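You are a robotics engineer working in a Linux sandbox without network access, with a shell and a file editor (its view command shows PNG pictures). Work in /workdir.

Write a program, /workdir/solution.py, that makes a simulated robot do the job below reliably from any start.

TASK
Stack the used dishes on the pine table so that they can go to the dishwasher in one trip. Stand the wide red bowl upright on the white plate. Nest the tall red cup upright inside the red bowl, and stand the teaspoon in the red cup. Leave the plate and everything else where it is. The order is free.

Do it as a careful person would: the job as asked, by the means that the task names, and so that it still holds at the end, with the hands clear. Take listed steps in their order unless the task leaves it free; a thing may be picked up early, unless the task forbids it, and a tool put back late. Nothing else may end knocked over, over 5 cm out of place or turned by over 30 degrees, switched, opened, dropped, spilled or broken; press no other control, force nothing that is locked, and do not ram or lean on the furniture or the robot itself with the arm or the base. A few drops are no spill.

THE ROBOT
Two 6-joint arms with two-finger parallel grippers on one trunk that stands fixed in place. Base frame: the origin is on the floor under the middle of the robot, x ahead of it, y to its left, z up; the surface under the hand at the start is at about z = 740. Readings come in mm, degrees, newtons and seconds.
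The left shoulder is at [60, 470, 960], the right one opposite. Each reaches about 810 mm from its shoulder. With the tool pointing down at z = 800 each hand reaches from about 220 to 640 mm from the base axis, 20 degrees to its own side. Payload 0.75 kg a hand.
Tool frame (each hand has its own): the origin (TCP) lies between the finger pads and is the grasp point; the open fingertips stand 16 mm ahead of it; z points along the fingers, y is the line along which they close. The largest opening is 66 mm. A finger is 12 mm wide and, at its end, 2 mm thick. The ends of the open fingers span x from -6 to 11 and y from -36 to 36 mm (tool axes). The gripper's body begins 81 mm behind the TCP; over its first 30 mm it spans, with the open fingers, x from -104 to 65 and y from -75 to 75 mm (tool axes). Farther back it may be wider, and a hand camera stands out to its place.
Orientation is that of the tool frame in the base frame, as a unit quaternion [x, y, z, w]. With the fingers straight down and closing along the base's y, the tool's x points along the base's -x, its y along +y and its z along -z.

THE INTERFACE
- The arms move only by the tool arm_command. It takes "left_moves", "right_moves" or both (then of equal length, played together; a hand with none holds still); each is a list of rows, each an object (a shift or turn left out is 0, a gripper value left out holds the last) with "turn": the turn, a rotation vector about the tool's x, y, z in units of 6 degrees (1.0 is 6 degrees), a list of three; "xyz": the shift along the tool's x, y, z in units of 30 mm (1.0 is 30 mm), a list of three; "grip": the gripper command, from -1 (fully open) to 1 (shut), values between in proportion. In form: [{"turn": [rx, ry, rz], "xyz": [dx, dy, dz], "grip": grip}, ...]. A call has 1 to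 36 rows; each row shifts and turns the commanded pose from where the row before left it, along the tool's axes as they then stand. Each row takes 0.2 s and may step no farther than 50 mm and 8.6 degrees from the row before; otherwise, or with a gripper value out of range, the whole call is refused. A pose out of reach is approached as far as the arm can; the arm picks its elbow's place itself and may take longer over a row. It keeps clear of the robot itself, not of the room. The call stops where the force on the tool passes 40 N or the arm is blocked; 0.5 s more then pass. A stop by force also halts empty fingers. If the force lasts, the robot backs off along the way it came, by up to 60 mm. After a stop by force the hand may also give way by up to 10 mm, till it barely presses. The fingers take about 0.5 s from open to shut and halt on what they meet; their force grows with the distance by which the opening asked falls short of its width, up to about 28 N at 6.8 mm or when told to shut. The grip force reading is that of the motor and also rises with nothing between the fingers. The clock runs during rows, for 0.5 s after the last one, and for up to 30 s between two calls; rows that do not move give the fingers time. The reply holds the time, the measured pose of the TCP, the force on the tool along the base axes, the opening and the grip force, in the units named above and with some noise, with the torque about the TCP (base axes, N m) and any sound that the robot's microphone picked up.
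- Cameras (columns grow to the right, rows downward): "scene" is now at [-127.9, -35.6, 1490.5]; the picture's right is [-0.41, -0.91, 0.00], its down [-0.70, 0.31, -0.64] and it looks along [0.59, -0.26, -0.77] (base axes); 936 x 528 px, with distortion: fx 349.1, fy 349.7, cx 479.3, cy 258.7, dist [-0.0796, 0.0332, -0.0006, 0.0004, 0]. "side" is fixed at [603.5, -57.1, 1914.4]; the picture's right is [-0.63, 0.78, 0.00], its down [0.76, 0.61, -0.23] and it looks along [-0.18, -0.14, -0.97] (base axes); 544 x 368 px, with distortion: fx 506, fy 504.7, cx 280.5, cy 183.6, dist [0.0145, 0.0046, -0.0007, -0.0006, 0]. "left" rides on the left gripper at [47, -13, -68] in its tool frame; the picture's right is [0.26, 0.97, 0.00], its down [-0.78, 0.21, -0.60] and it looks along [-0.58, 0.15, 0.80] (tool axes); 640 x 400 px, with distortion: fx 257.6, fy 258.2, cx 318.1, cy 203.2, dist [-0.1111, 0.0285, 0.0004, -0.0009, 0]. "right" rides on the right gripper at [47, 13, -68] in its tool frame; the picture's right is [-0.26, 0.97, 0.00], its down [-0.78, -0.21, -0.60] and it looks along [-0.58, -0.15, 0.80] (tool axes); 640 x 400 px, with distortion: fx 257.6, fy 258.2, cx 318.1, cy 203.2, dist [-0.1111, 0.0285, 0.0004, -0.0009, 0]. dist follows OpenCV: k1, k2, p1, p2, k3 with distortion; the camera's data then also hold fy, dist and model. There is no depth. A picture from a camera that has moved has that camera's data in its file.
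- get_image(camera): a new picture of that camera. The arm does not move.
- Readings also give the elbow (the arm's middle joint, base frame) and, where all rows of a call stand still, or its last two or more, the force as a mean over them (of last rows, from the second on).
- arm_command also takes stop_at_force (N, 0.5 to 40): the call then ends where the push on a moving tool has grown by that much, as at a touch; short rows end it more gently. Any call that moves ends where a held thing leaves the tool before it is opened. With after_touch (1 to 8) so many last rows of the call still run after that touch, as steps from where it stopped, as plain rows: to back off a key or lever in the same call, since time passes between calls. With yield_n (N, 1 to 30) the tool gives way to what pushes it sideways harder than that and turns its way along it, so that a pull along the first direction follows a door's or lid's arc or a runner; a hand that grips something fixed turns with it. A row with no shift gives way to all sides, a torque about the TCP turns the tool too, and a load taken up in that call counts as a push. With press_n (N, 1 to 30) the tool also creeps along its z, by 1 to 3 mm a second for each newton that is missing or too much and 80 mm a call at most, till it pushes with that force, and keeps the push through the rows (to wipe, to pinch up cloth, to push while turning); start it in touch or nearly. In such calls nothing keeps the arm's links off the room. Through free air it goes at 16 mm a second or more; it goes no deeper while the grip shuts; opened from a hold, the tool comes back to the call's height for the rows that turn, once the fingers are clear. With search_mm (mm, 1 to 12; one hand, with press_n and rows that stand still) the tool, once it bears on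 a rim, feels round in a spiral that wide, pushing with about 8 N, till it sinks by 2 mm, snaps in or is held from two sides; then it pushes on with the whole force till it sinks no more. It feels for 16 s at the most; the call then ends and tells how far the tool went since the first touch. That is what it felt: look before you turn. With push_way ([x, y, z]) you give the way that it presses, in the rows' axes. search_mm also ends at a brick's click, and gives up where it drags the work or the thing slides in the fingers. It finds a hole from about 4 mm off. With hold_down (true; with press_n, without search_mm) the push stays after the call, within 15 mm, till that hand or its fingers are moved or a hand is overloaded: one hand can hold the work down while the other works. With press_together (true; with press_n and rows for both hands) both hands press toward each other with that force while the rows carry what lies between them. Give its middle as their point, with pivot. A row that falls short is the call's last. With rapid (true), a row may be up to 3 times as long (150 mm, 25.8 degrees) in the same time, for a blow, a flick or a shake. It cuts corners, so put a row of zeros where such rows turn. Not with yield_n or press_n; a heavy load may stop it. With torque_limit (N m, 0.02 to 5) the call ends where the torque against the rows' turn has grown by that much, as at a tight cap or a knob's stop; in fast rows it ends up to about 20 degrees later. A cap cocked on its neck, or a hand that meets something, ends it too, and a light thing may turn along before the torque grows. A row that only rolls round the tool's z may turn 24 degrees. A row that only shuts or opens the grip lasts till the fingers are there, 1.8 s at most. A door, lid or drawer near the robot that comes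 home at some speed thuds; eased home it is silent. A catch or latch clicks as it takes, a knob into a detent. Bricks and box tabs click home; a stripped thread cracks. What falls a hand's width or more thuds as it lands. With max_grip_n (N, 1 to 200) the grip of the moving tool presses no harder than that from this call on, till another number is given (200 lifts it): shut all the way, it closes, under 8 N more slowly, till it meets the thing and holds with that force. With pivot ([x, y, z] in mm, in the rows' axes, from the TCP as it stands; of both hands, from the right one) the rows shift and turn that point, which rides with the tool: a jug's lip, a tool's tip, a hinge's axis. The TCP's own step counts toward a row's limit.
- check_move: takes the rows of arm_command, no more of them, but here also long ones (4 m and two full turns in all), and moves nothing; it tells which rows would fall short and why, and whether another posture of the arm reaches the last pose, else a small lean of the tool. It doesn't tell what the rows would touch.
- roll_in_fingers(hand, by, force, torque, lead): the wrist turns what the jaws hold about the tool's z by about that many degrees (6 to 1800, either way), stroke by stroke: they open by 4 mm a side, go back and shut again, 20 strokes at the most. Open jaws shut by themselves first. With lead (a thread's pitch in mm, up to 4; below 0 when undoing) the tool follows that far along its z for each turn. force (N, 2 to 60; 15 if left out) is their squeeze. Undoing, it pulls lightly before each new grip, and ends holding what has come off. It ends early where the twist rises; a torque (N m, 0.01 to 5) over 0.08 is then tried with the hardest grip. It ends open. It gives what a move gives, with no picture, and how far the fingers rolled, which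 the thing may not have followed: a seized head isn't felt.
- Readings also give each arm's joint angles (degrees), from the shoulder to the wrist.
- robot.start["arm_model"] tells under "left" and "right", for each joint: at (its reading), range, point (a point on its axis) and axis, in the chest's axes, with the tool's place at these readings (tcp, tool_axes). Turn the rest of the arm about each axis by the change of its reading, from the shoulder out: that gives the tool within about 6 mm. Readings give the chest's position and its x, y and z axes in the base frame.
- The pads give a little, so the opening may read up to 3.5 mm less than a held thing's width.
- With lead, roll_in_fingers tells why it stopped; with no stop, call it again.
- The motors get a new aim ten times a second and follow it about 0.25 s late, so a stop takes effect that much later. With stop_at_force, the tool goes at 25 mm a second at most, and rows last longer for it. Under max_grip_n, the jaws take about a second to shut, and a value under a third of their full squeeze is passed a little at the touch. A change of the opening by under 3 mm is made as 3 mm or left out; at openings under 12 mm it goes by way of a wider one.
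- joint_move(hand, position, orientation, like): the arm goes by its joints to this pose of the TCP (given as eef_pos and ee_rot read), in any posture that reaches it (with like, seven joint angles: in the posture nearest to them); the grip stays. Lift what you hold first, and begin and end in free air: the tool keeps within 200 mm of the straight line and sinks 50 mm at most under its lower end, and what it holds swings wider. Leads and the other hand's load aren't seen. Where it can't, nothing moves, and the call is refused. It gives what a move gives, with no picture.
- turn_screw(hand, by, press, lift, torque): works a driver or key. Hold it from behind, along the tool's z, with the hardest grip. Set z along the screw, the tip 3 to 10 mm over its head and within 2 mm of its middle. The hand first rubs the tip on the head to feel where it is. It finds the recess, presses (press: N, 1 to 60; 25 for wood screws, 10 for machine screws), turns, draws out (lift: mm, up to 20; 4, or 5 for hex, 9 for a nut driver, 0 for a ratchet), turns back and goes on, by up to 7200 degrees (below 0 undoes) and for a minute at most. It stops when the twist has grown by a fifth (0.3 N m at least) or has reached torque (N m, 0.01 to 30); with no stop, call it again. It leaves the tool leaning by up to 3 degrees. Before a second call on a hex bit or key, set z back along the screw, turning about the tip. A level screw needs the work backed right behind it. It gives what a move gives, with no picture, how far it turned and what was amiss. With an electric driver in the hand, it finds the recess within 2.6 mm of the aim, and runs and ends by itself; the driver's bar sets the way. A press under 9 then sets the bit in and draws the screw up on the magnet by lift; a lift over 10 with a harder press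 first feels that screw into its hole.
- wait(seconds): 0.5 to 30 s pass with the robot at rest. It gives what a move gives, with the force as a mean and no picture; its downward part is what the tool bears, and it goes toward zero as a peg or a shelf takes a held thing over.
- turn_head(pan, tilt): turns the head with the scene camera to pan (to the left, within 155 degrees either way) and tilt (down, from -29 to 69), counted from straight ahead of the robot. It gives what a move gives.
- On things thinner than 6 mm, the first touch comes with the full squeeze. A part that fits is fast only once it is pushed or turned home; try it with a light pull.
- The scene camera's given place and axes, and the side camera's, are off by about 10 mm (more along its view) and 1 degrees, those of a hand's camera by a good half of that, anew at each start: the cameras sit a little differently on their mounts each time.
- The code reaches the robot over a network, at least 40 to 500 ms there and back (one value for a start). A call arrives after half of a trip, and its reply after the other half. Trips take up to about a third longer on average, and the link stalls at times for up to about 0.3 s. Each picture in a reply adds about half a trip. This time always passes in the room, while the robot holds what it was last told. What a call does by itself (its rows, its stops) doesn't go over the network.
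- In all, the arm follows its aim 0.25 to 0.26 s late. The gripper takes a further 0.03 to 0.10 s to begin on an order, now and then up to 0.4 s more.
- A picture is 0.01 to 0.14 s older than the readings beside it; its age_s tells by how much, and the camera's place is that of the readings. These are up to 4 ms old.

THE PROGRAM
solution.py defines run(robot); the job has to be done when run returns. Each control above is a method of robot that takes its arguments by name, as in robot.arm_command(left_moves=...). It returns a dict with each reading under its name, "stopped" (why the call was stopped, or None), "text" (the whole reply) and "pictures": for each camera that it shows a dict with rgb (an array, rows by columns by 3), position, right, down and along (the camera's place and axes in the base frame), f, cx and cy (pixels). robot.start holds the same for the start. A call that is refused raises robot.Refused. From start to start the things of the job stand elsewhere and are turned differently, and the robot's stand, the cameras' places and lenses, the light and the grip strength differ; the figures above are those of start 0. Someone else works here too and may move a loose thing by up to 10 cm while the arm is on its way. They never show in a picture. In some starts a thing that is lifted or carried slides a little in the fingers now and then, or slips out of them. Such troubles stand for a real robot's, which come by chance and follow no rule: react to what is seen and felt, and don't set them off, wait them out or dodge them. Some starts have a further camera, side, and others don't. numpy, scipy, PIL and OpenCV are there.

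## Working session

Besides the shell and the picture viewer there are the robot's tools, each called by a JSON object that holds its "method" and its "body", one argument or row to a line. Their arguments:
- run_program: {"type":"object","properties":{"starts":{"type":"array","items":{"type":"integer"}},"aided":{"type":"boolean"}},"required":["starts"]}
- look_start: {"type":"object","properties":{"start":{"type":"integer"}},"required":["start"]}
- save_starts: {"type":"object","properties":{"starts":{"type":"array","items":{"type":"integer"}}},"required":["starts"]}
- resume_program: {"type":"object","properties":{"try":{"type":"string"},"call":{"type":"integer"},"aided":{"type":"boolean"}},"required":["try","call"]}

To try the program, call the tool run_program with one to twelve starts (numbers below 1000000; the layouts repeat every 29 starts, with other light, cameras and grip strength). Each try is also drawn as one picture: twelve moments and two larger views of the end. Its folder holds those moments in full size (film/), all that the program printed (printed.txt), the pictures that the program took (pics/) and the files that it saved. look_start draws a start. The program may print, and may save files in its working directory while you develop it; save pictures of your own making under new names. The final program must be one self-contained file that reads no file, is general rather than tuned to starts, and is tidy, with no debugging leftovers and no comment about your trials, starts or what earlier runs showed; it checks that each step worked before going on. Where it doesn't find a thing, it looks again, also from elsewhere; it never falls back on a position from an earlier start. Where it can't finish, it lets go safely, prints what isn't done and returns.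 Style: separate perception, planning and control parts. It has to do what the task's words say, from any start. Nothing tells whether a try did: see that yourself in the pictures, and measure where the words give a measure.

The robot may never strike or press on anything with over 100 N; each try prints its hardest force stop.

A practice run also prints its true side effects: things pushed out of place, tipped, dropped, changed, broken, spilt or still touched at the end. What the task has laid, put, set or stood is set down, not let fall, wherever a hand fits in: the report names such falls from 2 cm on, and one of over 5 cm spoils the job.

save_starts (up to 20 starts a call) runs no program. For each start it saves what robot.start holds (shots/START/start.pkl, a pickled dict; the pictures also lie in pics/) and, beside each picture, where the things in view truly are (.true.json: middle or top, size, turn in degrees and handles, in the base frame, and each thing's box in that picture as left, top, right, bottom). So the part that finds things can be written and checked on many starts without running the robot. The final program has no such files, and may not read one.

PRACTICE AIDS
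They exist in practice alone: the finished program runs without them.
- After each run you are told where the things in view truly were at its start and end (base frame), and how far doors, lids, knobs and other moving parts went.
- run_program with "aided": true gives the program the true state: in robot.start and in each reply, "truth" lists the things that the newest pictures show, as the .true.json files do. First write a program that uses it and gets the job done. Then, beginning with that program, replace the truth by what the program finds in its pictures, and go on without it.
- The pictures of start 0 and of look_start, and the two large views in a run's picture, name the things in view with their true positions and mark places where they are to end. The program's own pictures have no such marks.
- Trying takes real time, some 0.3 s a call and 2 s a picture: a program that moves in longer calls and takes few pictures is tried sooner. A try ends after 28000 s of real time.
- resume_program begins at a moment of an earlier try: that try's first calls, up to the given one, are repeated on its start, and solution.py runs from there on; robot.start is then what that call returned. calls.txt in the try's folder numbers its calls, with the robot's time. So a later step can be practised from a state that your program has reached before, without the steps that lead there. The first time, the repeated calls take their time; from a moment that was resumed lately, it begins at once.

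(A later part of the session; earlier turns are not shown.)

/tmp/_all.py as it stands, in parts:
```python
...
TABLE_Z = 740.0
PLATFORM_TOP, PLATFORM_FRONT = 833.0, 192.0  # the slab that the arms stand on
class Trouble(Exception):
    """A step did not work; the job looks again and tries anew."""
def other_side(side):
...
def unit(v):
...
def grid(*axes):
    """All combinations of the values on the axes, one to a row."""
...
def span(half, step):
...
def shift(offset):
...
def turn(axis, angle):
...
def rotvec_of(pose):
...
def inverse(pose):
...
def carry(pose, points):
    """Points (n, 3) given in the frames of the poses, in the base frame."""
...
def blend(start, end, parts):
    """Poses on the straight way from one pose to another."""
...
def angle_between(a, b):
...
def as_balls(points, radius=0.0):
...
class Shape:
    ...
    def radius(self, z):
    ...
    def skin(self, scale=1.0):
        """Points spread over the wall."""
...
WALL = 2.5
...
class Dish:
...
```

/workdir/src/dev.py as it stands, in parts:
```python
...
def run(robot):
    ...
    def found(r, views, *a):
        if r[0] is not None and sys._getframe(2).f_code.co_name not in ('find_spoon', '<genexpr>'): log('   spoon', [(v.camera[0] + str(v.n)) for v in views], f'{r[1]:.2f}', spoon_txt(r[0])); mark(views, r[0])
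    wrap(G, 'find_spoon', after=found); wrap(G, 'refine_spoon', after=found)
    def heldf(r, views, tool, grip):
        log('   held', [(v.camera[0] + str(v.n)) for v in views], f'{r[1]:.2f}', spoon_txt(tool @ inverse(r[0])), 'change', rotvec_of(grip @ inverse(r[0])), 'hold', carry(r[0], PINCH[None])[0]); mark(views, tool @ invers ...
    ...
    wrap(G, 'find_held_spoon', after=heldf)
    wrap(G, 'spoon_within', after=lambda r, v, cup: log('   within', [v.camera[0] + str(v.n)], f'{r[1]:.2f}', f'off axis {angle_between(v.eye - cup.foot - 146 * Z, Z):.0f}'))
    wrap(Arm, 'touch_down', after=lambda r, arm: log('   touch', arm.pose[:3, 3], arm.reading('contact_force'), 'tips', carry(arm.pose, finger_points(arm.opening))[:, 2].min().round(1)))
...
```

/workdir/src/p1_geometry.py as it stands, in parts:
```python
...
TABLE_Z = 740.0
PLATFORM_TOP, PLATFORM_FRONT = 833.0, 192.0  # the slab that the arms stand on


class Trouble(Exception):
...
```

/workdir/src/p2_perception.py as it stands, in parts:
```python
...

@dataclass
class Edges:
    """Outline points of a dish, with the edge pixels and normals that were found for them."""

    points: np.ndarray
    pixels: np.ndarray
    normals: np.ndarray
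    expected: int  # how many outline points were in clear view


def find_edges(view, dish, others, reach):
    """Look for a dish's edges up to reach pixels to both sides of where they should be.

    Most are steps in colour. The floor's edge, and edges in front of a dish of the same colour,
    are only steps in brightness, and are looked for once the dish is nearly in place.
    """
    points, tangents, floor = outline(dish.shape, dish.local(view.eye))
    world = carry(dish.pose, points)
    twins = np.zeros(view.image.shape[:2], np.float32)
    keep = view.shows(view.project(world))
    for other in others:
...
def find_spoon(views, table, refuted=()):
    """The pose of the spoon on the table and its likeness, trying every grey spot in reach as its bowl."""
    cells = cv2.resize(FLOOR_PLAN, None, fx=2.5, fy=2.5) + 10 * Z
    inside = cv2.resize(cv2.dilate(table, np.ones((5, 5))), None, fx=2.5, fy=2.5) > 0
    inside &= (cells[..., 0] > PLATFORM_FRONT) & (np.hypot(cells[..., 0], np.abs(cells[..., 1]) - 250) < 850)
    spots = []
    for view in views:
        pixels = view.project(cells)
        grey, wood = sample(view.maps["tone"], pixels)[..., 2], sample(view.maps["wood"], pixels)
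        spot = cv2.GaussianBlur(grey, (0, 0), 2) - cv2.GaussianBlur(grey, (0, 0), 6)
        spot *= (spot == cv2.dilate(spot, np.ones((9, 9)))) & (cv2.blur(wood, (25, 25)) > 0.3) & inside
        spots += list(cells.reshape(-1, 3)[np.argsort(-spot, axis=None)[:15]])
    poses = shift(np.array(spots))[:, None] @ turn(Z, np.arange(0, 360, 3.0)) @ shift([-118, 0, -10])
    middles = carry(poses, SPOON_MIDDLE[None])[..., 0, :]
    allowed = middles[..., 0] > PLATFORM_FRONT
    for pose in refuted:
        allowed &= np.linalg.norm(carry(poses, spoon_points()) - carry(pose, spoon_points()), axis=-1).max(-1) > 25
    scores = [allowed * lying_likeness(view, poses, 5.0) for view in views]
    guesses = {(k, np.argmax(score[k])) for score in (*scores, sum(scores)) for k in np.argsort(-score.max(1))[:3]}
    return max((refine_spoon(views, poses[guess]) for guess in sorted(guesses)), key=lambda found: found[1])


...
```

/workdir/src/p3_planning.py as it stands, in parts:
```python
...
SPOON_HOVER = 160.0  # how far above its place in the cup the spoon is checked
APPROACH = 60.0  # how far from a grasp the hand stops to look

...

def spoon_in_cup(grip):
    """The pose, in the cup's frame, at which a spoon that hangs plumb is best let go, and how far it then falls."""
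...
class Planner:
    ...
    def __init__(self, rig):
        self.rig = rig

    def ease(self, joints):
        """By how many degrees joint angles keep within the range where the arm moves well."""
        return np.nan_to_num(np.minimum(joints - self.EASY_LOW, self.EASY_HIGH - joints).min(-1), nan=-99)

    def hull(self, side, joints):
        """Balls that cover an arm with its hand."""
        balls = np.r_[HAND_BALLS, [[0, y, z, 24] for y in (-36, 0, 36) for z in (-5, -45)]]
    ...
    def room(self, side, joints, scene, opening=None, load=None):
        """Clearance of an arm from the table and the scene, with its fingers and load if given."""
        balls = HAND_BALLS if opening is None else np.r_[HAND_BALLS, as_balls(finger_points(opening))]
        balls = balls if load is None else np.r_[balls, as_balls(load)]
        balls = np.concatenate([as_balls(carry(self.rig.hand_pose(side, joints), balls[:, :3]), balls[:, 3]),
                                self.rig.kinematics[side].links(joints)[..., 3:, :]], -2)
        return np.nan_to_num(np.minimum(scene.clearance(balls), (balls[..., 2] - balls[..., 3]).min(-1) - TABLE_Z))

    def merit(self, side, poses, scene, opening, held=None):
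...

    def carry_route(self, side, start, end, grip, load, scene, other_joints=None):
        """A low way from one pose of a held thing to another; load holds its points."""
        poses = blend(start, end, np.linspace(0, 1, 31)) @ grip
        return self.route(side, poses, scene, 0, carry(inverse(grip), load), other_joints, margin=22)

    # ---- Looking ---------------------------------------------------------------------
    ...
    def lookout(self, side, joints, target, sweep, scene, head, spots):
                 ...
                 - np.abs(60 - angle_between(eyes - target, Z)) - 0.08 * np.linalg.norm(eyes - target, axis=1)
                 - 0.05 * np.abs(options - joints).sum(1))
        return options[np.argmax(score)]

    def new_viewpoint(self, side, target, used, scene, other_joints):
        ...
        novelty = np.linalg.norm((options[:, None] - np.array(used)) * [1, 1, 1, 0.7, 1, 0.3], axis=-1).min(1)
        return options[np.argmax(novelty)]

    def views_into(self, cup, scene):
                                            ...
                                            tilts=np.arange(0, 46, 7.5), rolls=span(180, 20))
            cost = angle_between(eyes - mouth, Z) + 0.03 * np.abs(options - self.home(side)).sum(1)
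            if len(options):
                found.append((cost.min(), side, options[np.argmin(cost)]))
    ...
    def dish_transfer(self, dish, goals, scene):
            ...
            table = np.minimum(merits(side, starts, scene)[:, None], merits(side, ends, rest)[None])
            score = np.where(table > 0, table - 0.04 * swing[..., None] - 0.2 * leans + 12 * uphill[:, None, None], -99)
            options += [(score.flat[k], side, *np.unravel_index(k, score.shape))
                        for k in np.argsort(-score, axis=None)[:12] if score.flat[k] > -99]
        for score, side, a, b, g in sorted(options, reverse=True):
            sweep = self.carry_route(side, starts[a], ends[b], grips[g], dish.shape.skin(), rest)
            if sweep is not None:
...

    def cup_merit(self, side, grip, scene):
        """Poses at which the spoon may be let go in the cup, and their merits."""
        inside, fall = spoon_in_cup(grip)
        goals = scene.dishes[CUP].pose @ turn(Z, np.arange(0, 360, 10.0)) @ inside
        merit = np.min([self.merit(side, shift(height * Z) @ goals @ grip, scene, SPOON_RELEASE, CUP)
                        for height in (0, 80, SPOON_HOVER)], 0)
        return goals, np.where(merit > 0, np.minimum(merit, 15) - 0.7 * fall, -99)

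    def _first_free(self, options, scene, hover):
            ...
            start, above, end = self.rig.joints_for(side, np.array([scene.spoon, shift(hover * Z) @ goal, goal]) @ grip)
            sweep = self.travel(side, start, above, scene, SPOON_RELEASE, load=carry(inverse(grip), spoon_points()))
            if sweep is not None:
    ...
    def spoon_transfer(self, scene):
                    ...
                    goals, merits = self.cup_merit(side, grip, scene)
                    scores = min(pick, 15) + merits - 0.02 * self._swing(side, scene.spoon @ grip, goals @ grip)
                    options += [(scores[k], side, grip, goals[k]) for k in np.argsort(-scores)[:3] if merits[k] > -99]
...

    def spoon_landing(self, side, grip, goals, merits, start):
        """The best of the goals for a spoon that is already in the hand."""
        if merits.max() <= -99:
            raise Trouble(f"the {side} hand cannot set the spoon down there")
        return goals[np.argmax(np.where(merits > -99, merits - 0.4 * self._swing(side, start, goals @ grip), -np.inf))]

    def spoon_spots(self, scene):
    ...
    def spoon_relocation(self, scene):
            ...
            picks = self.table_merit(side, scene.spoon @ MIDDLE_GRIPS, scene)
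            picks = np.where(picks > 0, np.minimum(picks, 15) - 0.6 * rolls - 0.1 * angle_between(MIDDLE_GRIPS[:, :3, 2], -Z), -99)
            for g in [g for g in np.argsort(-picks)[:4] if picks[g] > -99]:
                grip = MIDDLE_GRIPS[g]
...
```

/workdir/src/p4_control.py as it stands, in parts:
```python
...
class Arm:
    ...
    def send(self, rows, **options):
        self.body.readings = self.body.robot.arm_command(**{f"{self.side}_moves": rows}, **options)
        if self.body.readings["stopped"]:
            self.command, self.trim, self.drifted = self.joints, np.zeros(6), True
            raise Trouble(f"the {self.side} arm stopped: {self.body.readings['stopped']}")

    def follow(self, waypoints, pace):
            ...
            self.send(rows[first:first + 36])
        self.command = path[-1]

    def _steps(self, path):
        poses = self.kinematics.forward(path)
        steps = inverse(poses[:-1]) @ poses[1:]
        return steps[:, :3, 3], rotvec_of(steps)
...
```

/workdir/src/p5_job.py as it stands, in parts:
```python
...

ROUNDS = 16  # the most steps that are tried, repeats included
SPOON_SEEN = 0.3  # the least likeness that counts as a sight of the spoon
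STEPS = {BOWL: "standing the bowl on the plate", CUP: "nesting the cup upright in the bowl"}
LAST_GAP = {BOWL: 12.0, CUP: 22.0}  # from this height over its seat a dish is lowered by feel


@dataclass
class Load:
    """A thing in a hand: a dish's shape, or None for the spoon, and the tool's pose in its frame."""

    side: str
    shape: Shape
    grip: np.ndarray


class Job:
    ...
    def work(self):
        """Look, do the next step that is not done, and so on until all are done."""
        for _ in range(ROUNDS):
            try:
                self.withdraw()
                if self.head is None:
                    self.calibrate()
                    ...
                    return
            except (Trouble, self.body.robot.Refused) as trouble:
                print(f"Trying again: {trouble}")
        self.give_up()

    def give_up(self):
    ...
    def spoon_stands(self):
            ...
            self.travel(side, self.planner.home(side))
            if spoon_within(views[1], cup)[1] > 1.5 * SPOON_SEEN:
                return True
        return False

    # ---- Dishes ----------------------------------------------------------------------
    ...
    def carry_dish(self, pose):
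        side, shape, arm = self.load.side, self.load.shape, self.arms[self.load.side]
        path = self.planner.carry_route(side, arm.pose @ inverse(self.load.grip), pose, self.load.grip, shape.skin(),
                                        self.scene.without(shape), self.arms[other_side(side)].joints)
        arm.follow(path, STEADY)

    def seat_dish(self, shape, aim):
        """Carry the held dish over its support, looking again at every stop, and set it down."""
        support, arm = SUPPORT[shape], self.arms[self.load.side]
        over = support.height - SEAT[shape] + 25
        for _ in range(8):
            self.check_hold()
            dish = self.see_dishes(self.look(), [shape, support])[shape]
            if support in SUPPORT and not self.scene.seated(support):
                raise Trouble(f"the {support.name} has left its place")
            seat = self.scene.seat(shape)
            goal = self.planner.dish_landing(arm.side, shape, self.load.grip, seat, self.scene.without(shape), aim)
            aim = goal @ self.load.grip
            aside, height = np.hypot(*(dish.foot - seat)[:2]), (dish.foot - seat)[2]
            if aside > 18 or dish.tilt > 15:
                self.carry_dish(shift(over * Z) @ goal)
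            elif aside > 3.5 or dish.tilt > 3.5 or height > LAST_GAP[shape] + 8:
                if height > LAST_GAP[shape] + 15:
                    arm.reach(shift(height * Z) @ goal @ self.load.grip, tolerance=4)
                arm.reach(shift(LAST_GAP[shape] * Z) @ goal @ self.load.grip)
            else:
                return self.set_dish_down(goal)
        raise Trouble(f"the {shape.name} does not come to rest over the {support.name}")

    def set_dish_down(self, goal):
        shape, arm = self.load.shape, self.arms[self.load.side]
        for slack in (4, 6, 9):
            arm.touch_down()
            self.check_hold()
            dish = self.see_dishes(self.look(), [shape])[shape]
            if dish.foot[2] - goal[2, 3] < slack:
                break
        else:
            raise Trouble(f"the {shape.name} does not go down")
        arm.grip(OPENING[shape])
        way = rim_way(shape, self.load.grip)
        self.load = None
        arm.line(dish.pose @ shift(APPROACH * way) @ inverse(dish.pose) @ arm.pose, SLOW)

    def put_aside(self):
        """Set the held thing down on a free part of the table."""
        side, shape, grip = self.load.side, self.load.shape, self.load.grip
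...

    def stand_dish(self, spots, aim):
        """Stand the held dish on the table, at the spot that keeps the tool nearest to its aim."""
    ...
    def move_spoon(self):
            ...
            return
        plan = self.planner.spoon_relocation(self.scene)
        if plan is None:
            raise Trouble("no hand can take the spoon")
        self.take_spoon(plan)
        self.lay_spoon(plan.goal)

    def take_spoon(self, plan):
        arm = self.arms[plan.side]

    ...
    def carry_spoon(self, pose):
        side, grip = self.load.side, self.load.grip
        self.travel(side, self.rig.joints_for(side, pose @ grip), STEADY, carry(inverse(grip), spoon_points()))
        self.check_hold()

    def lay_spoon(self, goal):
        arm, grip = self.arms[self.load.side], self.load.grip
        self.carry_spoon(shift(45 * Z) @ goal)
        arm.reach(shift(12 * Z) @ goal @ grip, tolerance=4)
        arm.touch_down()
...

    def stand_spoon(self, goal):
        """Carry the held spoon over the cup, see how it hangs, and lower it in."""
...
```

```bash
cd /workdir && cat > e3.py <<'E'
from ed import *
edit(P2,('''    allowed = middles[..., 0] > PLATFORM_FRONT
    for pose in refuted:
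        allowed &= np.linalg.norm(carry(poses, spoon_points()) - carry(pose, spoon_points()), axis=-1).max(-1) > 25
    scores = [allowed * lying_likeness(view, poses, 5.0) for view in views]
    guesses = {(k, np.argmax(score[k])) for score in (*scores, sum(scores)) for k in np.argsort(-score.max(1))[:3]}
    return max((refine_spoon(views, poses[guess]) for guess in sorted(guesses)), key=lambda found: found[1])
''','''    scores = [trust(poses) * lying_likeness(view, poses, 5.0) for view in views]
    guesses = {(k, np.argmax(score[k])) for score in (*scores, sum(scores)) for k in np.argsort(-score.max(1))[:3]}
    fits = [refine_spoon(views, poses[guess]) for guess in sorted(guesses)]
    return max(((pose, trust(pose) * score) for pose, score in fits), key=lambda found: found[1])
'''),
('''    middles = carry(poses, SPOON_MIDDLE[None])[..., 0, :]
''',''),
('''trying every grey spot in reach as its bowl."""
''','''trying every grey spot in reach as its bowl.

    Refuted poses, where a close look showed no spoon, count for less.
    """
    def trust(poses):
        points = carry(poses, spoon_points())
        near = [np.linalg.norm(points - carry(pose, spoon_points()), axis=-1).max(-1) < 30 for pose in refuted]
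        return (points[..., 0].mean(-1) > PLATFORM_FRONT) * 0.7 ** sum(near)

'''))

# ---------------- geometry
edit(P1,('''PLATFORM_TOP, PLATFORM_FRONT = 833.0, 192.0  # the slab that the arms stand on
''','''PLATFORM_TOP, PLATFORM_FRONT = 833.0, 192.0  # the slab that the arms stand on
TRUNK_FRONT = 25.0
'''),
('''@dataclass
class Scene:''','''@dataclass
class Load:
    """A thing in a hand: a dish's shape, or None for the spoon, and the tool's pose in its frame."""

    side: str
    shape: Shape
    grip: np.ndarray

    def points(self, tool):
        """Points that the thing takes up, for poses of the tool; the spoon may also swing down."""
        if self.shape:
            return carry(tool @ inverse(self.grip), self.shape.skin())
        overhang = SPOON_TIP[0] - 2 * carry(self.grip, PINCH[None])[0, 0]
        plumb = carry(tool, PINCH[None]) - np.linspace(0, 1.2 * max(overhang, 0), 5)[:, None] * Z
        plumb[..., 2] = np.maximum(plumb[..., 2], TABLE_Z + 40)
        return np.concatenate([carry(tool @ inverse(self.grip), spoon_points()), plumb], -2)


@dataclass
class Scene:'''))

# ---------------- planning
between(P3,'def spoon_in_cup','@dataclass\nclass Transfer','''def spoon_in_cup(grip, slant):
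    """The pose, in the cup's frame, at which a hanging spoon is best let go, and how far it then falls."""
    along = unit(SPOON_TIP - carry(grip, PINCH[None])[0])
    across = unit(np.cross(along, grip[:3, 2] + 0.01 * grip[:3, 0]))
    at_tip = shift(SPOON_TIP)
    at_tip[:3, :3] = np.c_[along, across, np.cross(along, across)]
    offset, fall = grid(span(16, 2), np.arange(8, 41, 2)).T
    poses = shift(np.c_[offset, 0 * fall, CUP.floor_height + fall]) @ turn(Y, 90 + slant) @ inverse(at_tip)
    spoon = carry(poses, spoon_points())
    wall = CUP.radius(spoon[..., 2]) - WALL - np.hypot(spoon[..., 0], spoon[..., 1])
    hand = CUP.distance(carry(poses @ grip, finger_points(SPOON_RELEASE, 1.5)))
    room = np.minimum(wall.min(-1) - 2, hand.min(-1))
    best = np.argmax(np.where(np.abs(offset) < 9 + abs(slant), np.minimum(room, 4) * 20 + 0.3 * room - fall, -np.inf))
    return poses[best], fall[best]


''')
edit(P3,
('''        self.rig = rig

''','''        self.rig = rig
        self.variety = 0.0  # how far choices stray from the best, so that what has failed is not repeated
        self.random = np.random.default_rng(0)

    def vary(self, scores):
        return scores + self.variety * self.random.standard_normal(np.shape(scores))

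'''),
('''        """Clearance of an arm from the table and the scene, with its fingers and load if given."""
        balls = HAND_BALLS if opening is None else np.r_[HAND_BALLS, as_balls(finger_points(opening))]
        balls = balls if load is None else np.r_[balls, as_balls(load)]
        balls = np.concatenate([as_balls(carry(self.rig.hand_pose(side, joints), balls[:, :3]), balls[:, 3]),
                                self.rig.kinematics[side].links(joints)[..., 3:, :]], -2)
        return np.nan_to_num(np.minimum(scene.clearance(balls), (balls[..., 2] - balls[..., 3]).min(-1) - TABLE_Z))
''','''        """Clearance of an arm from the trunk, the table and the scene, with its fingers and load if given."""
        tool = self.rig.hand_pose(side, joints)
        hand = HAND_BALLS if opening is None else np.r_[HAND_BALLS, as_balls(finger_points(opening))]
        hand = as_balls(carry(tool, hand[:, :3]), hand[:, 3])
        held = [as_balls(load.points(tool))] if load else []
        balls = np.concatenate([hand, *held, self.rig.kinematics[side].links(joints)[..., 3:, :]], -2)
        return np.nan_to_num(np.min([(hand[..., 0] - hand[..., 3]).min(-1) - TRUNK_FRONT,
                                     (balls[..., 2] - balls[..., 3]).min(-1) - TABLE_Z, scene.clearance(balls)], 0))
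'''),
('''    def carry_route(self, side, start, end, grip, load, scene, other_joints=None):
        """A low way from one pose of a held thing to another; load holds its points."""
        poses = blend(start, end, np.linspace(0, 1, 31)) @ grip
        return self.route(side, poses, scene, 0, carry(inverse(grip), load), other_joints, margin=22)
''','''    def carry_route(self, load, start, end, scene, other_joints=None):
        """A low way from one pose of a held dish to another."""
        poses = blend(start, end, np.linspace(0, 1, 31)) @ load.grip
        return self.route(load.side, poses, scene.without(load.shape), 0, load, other_joints, margin=22)
'''),
('sweep = self.carry_route(side, starts[a], ends[b], grips[g], dish.shape.skin(), rest)','sweep = self.carry_route(Load(side, dish.shape, grips[g]), starts[a], ends[b], scene)'),
('''                 - 0.05 * np.abs(options - joints).sum(1))
        return options[np.argmax(score)]''','''                 - 0.05 * np.abs(options - joints).sum(1))
        return options[np.argmax(self.vary(score))]'''),
('return options[np.argmax(novelty)]','return options[np.argmax(self.vary(novelty))]'),
('''            cost = angle_between(eyes - mouth, Z) + 0.03 * np.abs(options - self.home(side)).sum(1)
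''','''            cost = angle_between(eyes - mouth, Z) + 0.03 * self.vary(np.abs(options - self.home(side))).sum(1)
'''),
('''            score = np.where(table > 0, table - 0.04 * swing[..., None] - 0.2 * leans + 12 * uphill[:, None, None], -99)
''','''            taste = self.vary(12 * uphill)[:, None, None] - 0.04 * swing[..., None] - 0.2 * leans
            score = np.where(table > 0, table + taste, -99)
'''),
('''    def cup_merit(self, side, grip, scene):
        """Poses at which the spoon may be let go in the cup, and their merits."""
        inside, fall = spoon_in_cup(grip)
        goals = scene.dishes[CUP].pose @ turn(Z, np.arange(0, 360, 10.0)) @ inside
        merit = np.min([self.merit(side, shift(height * Z) @ goals @ grip, scene, SPOON_RELEASE, CUP)
                        for height in (0, 80, SPOON_HOVER)], 0)
        return goals, np.where(merit > 0, np.minimum(merit, 15) - 0.7 * fall, -99)
''','''    def cup_merit(self, side, grip, scene, slant=0):
        """Poses at which the spoon may be let go in the cup, and their merits."""
        inside, fall = spoon_in_cup(grip, slant)
        goals = scene.dishes[CUP].pose @ turn(Z, np.arange(0, 360, 10.0)) @ inside
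        merit = np.min([self.merit(side, shift(height * Z) @ goals @ grip, scene, SPOON_RELEASE, CUP)
                        for height in (0, 80, SPOON_HOVER)], 0)
        return goals, np.where(merit > 0, np.minimum(merit, 15) - 0.7 * fall - 0.5 * abs(slant), -99)
'''),
('sweep = self.travel(side, start, above, scene, SPOON_RELEASE, load=carry(inverse(grip), spoon_points()))','sweep = self.travel(side, start, above, scene, SPOON_RELEASE, load=Load(side, None, grip))'),
('''                    scores = min(pick, 15) + merits - 0.02''','''                    scores = self.vary(min(pick, 15)) + merits - 0.02'''),
('''    def spoon_landing(self, side, grip, goals, merits, start):
        """The best of the goals for a spoon that is already in the hand."""
        if merits.max() <= -99:
            raise Trouble(f"the {side} hand cannot set the spoon down there")
        return goals[np.argmax(np.where(merits > -99, merits - 0.4 * self._swing(side, start, goals @ grip), -np.inf))]
''','''    def _nearest(self, load, goals, merits, start):
        """The best of the goals for a spoon that is already in the hand, if any will do."""
        scores = np.where(merits > -99, merits - 0.4 * self._swing(load.side, start, goals @ load.grip), -np.inf)
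        return goals[np.argmax(scores)] if merits.max() > -99 else None

    def cup_landing(self, load, scene, start):
        options = [self.cup_merit(load.side, load.grip, scene, slant) for slant in span(10, 5)]
        return self._nearest(load, *map(np.concatenate, zip(*options)), start)

    def table_landing(self, load, scene, start):
        goals = self.spoon_spots(scene)
        merits = np.min([self.table_merit(load.side, goals @ shift(offset) @ load.grip, scene)
                         for offset in (*SPOON_SWOOP, 0 * Z)], 0)
        return self._nearest(load, goals, np.where(merits > 0, merits, -99), start)
'''),
('''APPROACH = 60.0''','''SPOON_SWOOP = np.array([[130.0, 0, 145], [30, 0, 100]])  # on this way down, a spoon that hangs trails its tip
APPROACH = 60.0'''),
('''            picks = np.where(picks > 0, np.minimum(picks, 15) - 0.6 * rolls - 0.1 * angle_between(MIDDLE_GRIPS[:, :3, 2], -Z), -99)
''','''            taste = self.vary(-0.6 * rolls - 0.1 * angle_between(MIDDLE_GRIPS[:, :3, 2], -Z))
            picks = np.where(picks > 0, np.minimum(picks, 15) + taste, -99)
'''),
)

# ---------------- control
edit(P4,
('''        if self.body.readings["stopped"]:
            self.command, self.trim, self.drifted = self.joints, np.zeros(6), True
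            raise Trouble(f"the {self.side} arm stopped: {self.body.readings['stopped']}")
''','''        if self.body.readings["stopped"] or "out of reach" in self.body.readings["text"]:
            self.abort(self.body.readings["stopped"] or "out of reach")

    def abort(self, reason):
        """A move has ended early: go on from where the arm is."""
        self.command, self.trim, self.drifted = self.joints, np.zeros(6), True
        raise Trouble(f"the {self.side} arm stopped: {reason}")
'''),
('''        self.command = path[-1]
''','''        self.command = path[-1]
        miss = inverse(self.aim) @ self.pose
        if np.linalg.norm(miss[:3, 3]) > 50 or np.linalg.norm(rotvec_of(miss)) > 10:
            self.abort("far from its aim")
'''))

# ---------------- job
edit(P5,
('''ROUNDS = 16  # the most steps that are tried, repeats included
''','''ROUNDS = 20  # the most steps that are tried, repeats included
'''),
('''LAST_GAP = {BOWL: 12.0, CUP: 22.0}  # from this height over its seat a dish is lowered by feel


@dataclass
class Load:
    """A thing in a hand: a dish's shape, or None for the spoon, and the tool's pose in its frame."""

    side: str
    shape: Shape
    grip: np.ndarray
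''','''LAST_GAP = 11.0  # at this height over its seat a dish is centred for the last time
'''),
('''        for _ in range(ROUNDS):
            try:
                self.withdraw()
''','''        setbacks = 0
        for _ in range(ROUNDS):
            self.planner.variety = min(3.0 * max(setbacks - 1, 0), 9)
            try:
                self.withdraw()
'''),
('''                    return
            except (Trouble, self.body.robot.Refused) as trouble:
                print(f"Trying again: {trouble}")
''','''                    return
                setbacks = 0
            except (Trouble, self.body.robot.Refused) as trouble:
                print(f"Trying again: {trouble}")
                setbacks += 1
'''),
('''            if spoon_within(views[1], cup)[1] > 1.5 * SPOON_SEEN:
                return True
        return False
''','''            cover = floor_cover(views[1], cup)
            if cover is not None and cover > 0.1:
                return True
        return False
'''),
('''        side, shape, arm = self.load.side, self.load.shape, self.arms[self.load.side]
        path = self.planner.carry_route(side, arm.pose @ inverse(self.load.grip), pose, self.load.grip, shape.skin(),
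                                        self.scene.without(shape), self.arms[other_side(side)].joints)
        arm.follow(path, STEADY)
''','''        arm, other = self.arms[self.load.side], self.arms[other_side(self.load.side)]
        start = arm.pose @ inverse(self.load.grip)
        arm.follow(self.planner.carry_route(self.load, start, pose, self.scene, other.joints), STEADY)
'''),
)
between(P5,'    def seat_dish','    def stand_dish','''    def seat_dish(self, shape, aim):
        """Carry the held dish over its support, looking again at every stop, and set it down."""
        support, arm = SUPPORT[shape], self.arms[self.load.side]
        over = support.height - SEAT[shape] + 25
        for stop in range(10):
            self.check_hold()
            dish = self.see_dishes(self.look(), [shape, support])[shape]
            if support in SUPPORT and not self.scene.seated(support):
                raise Trouble(f"the {support.name} has left its place")
            seat = self.scene.seat(shape)
            goal = self.planner.dish_landing(arm.side, shape, self.load.grip, seat, self.scene.without(shape), aim)
            aim = goal @ self.load.grip
            aside, height = np.hypot(*(dish.foot - seat)[:2]), (dish.foot - seat)[2]
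            if aside > 18 or dish.tilt > 15:
                self.carry_dish(shift(over * Z) @ goal)
            elif height > LAST_GAP + 6 or max(aside, dish.tilt) > 1.5 + 0.1 * PLAY[shape] + 0.3 * max(stop - 4, 0):
                if height > 3 * LAST_GAP:
                    arm.reach(shift(height * Z) @ aim, tolerance=4)
                arm.reach(shift(max(height / 4, LAST_GAP) * Z) @ aim, tolerance=1.5)
            elif support is PLATE:
                return self.set_dish_down(goal)
            else:  # a press on the bowl's sloping wall would tip it
                arm.reach(shift(min(2 + 2 * aside - height, 0) * Z) @ arm.pose, CREEP, tries=2)
                return self.release_dish()
        raise Trouble(f"the {shape.name} does not come to rest over the {support.name}")

    def set_dish_down(self, goal):
        """Lower the held dish by feel onto something flat."""
        shape, arm = self.load.shape, self.arms[self.load.side]
        for slack in (4, 6, 9):
            arm.touch_down()
            self.check_hold()
            dish = self.see_dishes(self.look(), [shape])[shape]
            if dish.foot[2] - goal[2, 3] < slack:
                return self.release_dish()
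        raise Trouble(f"the {shape.name} does not go down")

    def release_dish(self):
        shape, grip, arm = self.load.shape, self.load.grip, self.arms[self.load.side]
        arm.grip(OPENING[shape])
        self.load = None
        arm.line(arm.pose @ inverse(grip) @ shift(APPROACH * rim_way(shape, grip)) @ grip, SLOW)

    def put_aside(self):
        """Set the held thing down on a free part of the table."""
        side, shape, arm = self.load.side, self.load.shape, self.arms[self.load.side]
        self.travel(other_side(side), self.planner.home(other_side(side)))
        if shape:
            return self.stand_dish(self.planner.free_spots(shape, self.scene.without(shape), 60), arm.pose)
        goal = self.planner.table_landing(self.load, self.scene, arm.pose)
        if goal is None:
            raise Trouble(f"the {side} hand cannot lay the spoon down")
        self.carry_spoon(goal @ shift(SPOON_SWOOP[0]))
        for offset in (SPOON_SWOOP[1], 45 * Z):
            arm.line(goal @ shift(offset) @ self.load.grip, SLOW)
        self.lay_spoon(goal)

''')
edit(P5,
('''        plan = self.planner.spoon_relocation(self.scene)
        if plan is None:
            raise Trouble("no hand can take the spoon")
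        self.take_spoon(plan)
        self.lay_spoon(plan.goal)
''','''        plan = self.planner.spoon_relocation(self.scene)
        if plan is None:
            self.refuted.append(self.scene.spoon)
            raise Trouble("no hand can take the spoon")
        self.take_spoon(plan)
        self.carry_spoon(shift(45 * Z) @ plan.goal)
        self.lay_spoon(plan.goal)
'''),
('''        side, grip = self.load.side, self.load.grip
        self.travel(side, self.rig.joints_for(side, pose @ grip), STEADY, carry(inverse(grip), spoon_points()))
''','''        side = self.load.side
        self.travel(side, self.rig.joints_for(side, pose @ self.load.grip), STEADY, self.load)
'''),
('''        self.carry_spoon(shift(45 * Z) @ goal)
        arm.reach(shift(12''','''        arm.reach(shift(12'''),
)
between(P5,'    def stand_spoon','\n\ndef run','''    def spoon_landing(self):
        """Look at the cup and at how the spoon hangs. Returns its grip and where to let it go."""
        side, arm = self.load.side, self.arms[self.load.side]
        views = self.look()
        self.see_dishes(views, [CUP])
        if not (self.scene.seated(BOWL) and self.scene.seated(CUP)):
            raise Trouble("the stack has been disturbed")
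        seen, score = find_held_spoon([view for view in views if view.camera != side], arm.pose, self.load.grip, arm.opening)
        for grip in [seen] * (score > SPOON_SEEN) + [self.load.grip]:
            goal = self.planner.cup_landing(replace(self.load, grip=grip), self.scene, arm.pose)
            if goal is not None:
                return grip, goal
        raise Trouble(f"the {side} hand cannot bring the spoon into the cup")

    def stand_spoon(self, goal):
        """Carry the held spoon over the cup, centre its tip, and lower it in."""
        arm = self.arms[self.load.side]
        self.carry_spoon(shift(SPOON_HOVER * Z) @ goal)
        for _ in range(5):
            grip, goal = self.spoon_landing()
            hover = shift(SPOON_HOVER * Z) @ goal @ grip
            miss = np.linalg.norm(np.subtract(*carry(np.array([hover, arm.pose]) @ inverse(grip), SPOON_TIP[None])))
            if miss > 40:
                self.carry_spoon(hover @ inverse(self.load.grip))
                continue
            arm.reach(hover, tolerance=3)
            self.check_hold()
            if miss < 14:
                break
        else:
            raise Trouble("the spoon does not come to rest over the cup")
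        self.spoon_let_go = True
        arm.reach(shift(20 * Z) @ goal @ grip, tolerance=2.5)
        arm.reach(goal @ grip, CREEP, tries=2)
        self.check_hold()
        arm.grip(SPOON_RELEASE)
        self.load = None
        arm.line(shift(50 * Z) @ arm.pose, SLOW)
''')
edit('/workdir/src/dev.py',
('def heldf(r, views, tool, grip):','def heldf(r, views, tool, grip, *a):'),
('''wrap(G, 'spoon_within', after=lambda r, v, cup: log('   within', [v.camera[0] + str(v.n)], f'{r[1]:.2f}',''','''wrap(G, 'floor_cover', after=lambda r, v, cup: log('   within', [v.camera[0] + str(v.n)], r and round(r, 2),'''),
("not in ('find_spoon', '<genexpr>')","not in ('find_spoon', '<genexpr>', '<listcomp>')"))
E
python3 e3.py && ./build.sh && cat t8.py && cat t13.py
```

```text
1953 solution.py
from lib import *
for g in END_GRIPS: P,f=spoon_in_cup(g); print(f,carry(P,np.array([SPOON_TIP,[14,0,0]])).ravel(),round(angle_between((P@g)[:3,2],-Z)))
for st in range(29):
    s=start(st); tr=truth(st)
    rig=Rig({k:Kinematics(s['arm_model'][k],np.array(s['chest position'])) for k in SIDES}); P=Planner(rig)
    t=tr['teaspoon']; t0=time.time()
    sc=Scene({sh:Dish(sh,shift([*tr[n]['centre'][:2],740])) for n,sh in NM.items()},lying_spoon([*t['centre'][:2],t['yaw']]),None,grid(np.arange(320,620,40),np.arange(-360,300,40),[740]))
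    out=f"{st:2d} {t['centre'][:2]} {t['yaw']:5.0f}"
    def sp():
        p=P.spoon_transfer(sc)
        return f' | spoon {p.side[0]} m{p.merit:4.1f} lean{angle_between(-p.grip[:3,2],Z):3.0f} fall{carry(p.goal,SPOON_TIP[None])[0,2]-7-sc.dishes[CUP].foot[2]:3.0f}' if p else ' | spoon NONE                '
    for sh in (BOWL,CUP):
        out+=sp()
        p=P.dish_transfer(sc.dishes[sh],sc.seat(sh),sc)
        out+=f' | {sh.name} '+(f'{p.side[0]} m{p.merit:4.1f} tilt{angle_between(-p.grip[:3,2],Z):3.0f}' if p else 'NONE')
        sc.dishes[sh]=Dish(sh,shift(sc.seat(sh)))
    out+=sp()
    print(out,f'{time.time()-t0:.1f}s',flush=True)
from lib import *
for n in range(40):
    s=start(n); chest=np.array(s['chest position'])
    rig=Rig({k:Kinematics(s['arm_model'][k],chest) for k in SIDES}); p=Planner(rig)
    q={k:np.array(s[k+'_joint angles'])[Kinematics.JOINTS] for k in SIDES}
    out=[]
    for k in SIDES:
        path=p.travel(k,q[k],p.home(k),Scene(),66,q[other_side(k)])
        out.append((k,q[k],s[k+'_eef_pos'],path is not None, float(p.ease(q[k]))))
    print(n,out)
```

```bash
cd /workdir && sed -i 's/spoon_in_cup(g);/spoon_in_cup(g,0);/' t8.py && (python3 t8.py > /tmp/a.txt 2>&1 & python3 t13.py 2>&1 | grep -c False; wait); cut -c1-30,66-110,146-230 /tmp/a.txt
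```

```text
0
20.0 [ -8.    0.   27.  -12.1 
16.0 [ -8.    0.   23.  -12.4 
12.0 [ -8.    0.   19.  -12.6 
10.0 [ -8.    0.   17.  -12.8 
20.0 [ -8.    0.   27.  -12.1 
16.0 [ -8.    0.   23.  -12.4 
14.0 [ -8.    0.   21.  -12.6 
10.0 [ -8.    0.   17.  -12.8 
 0 [269.0, -46.0]  -169 | spoo.1 tilt 28 | spoon NONE                 | cup           0.1s
 1 [297.0, 295.0]    36 | spoo.0 tilt 28 | spoon NONE                 | cup           0.1s
 2 [277.0, 72.0]    88 | spoon0 tilt 28 | spoon NONE                 | cup           0.1s
 3 [319.0, 227.0]   -10 | spoo.4 tilt 28 | spoon NONE                 | cup           0.1s
 4 [325.0, 164.0]   133 | spoo.8 tilt 28 | spoon NONE                 | cup           0.1s
 5 [484.0, 187.0]    12 | spoo.7 tilt 28 | spoon NONE                 | cupan 40 fall 12 0.4s
 6 [276.0, 181.0]  -159 | spoo.7 tilt 28 | spoon NONE                 | cupan 35 fall 16 0.4s
 7 [320.0, 210.0]   -62 | spoo.4 tilt 28 | spoon NONE                 | cup           0.1s
 8 [349.0, 278.0]    18 | spoo.0 tilt 28 | spoon NONE                 | cup           0.1s
 9 [310.0, 73.0]  -143 | spoon6 tilt 28 | spoon NONE                 | cup n 35 fall 16 0.4s
10 [376.0, 142.0]    -9 | spoo.5 tilt 28 | spoon NONE                 | cupan 35 fall 16 0.3s
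11 [377.0, 226.0]  -179 | spoo.7 tilt 28 | spoon NONE                 | cupan 30 fall 20 0.3s
12 [484.0, 59.0]   106 | spoon7 tilt 28 | spoon NONE                 | cup           0.1s
13 [588.0, 218.0]   -54 | spoom20.8 tilt 28 | spoon l m 5.6 lean 30 fall 207.0 lean 40 fall 12 0.5s
14 [391.0, 343.0]   -81 | spoo.2 tilt 28 | spoon NONE                 | cupan 40 fall 12 0.5s
15 [477.0, 43.0]   148 | spoon9 tilt 28 | spoon NONE                 | cup           0.2s
16 [424.0, 257.0]   -79 | spoo.4 tilt 28 | spoon NONE                 | cupan 40 fall 12 0.4s
17 [312.0, 53.0]  -135 | spoon7 tilt 28 | spoon NONE                 | cup n 35 fall 16 0.5s
18 [363.0, 46.0]    42 | spoon21.8 tilt 28 | spoon r m 7.3 lean 45 fall 10 .8 lean 45 fall 10 0.4s
19 [305.0, 106.0]    33 | spoo.9 tilt 28 | spoon NONE                 | cup           0.1s
20 [294.0, 286.0]   110 | spoo m18.3 tilt 28 | spoon NONE                 |6 lean 30 fall 20 0.4s
21 [372.0, 199.0]   109 | spoo.5 tilt 28 | spoon NONE                 | cupan 30 fall 20 0.3s
22 [337.0, 155.0]   123 | spoo.6 tilt 28 | spoon NONE                 | cup           0.1s
23 [385.0, 245.0]  -103 | spoo.6 tilt 28 | spoon NONE                 | cupan 40 fall 12 0.5s
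24 [349.0, 47.0]   -88 | spoon7 tilt 28 | spoon NONE                 | cup n 30 fall 20 0.4s
25 [322.0, 79.0]    89 | spoon23.0 tilt 28 | spoon NONE                 | c             0.3s
26 [670.0, 214.0]    95 | spoo.7 tilt 28 | spoon NONE                 | cup           0.1s
27 [353.0, 57.0]    59 | spoon19.9 tilt 28 | spoon r m 0.4 lean 30 fall 20 .2 lean 30 fall 20 0.3s
28 [272.0, 359.0]   -88 | spoo.4 tilt 28 | spoon NONE                 | cup           0.1s
```

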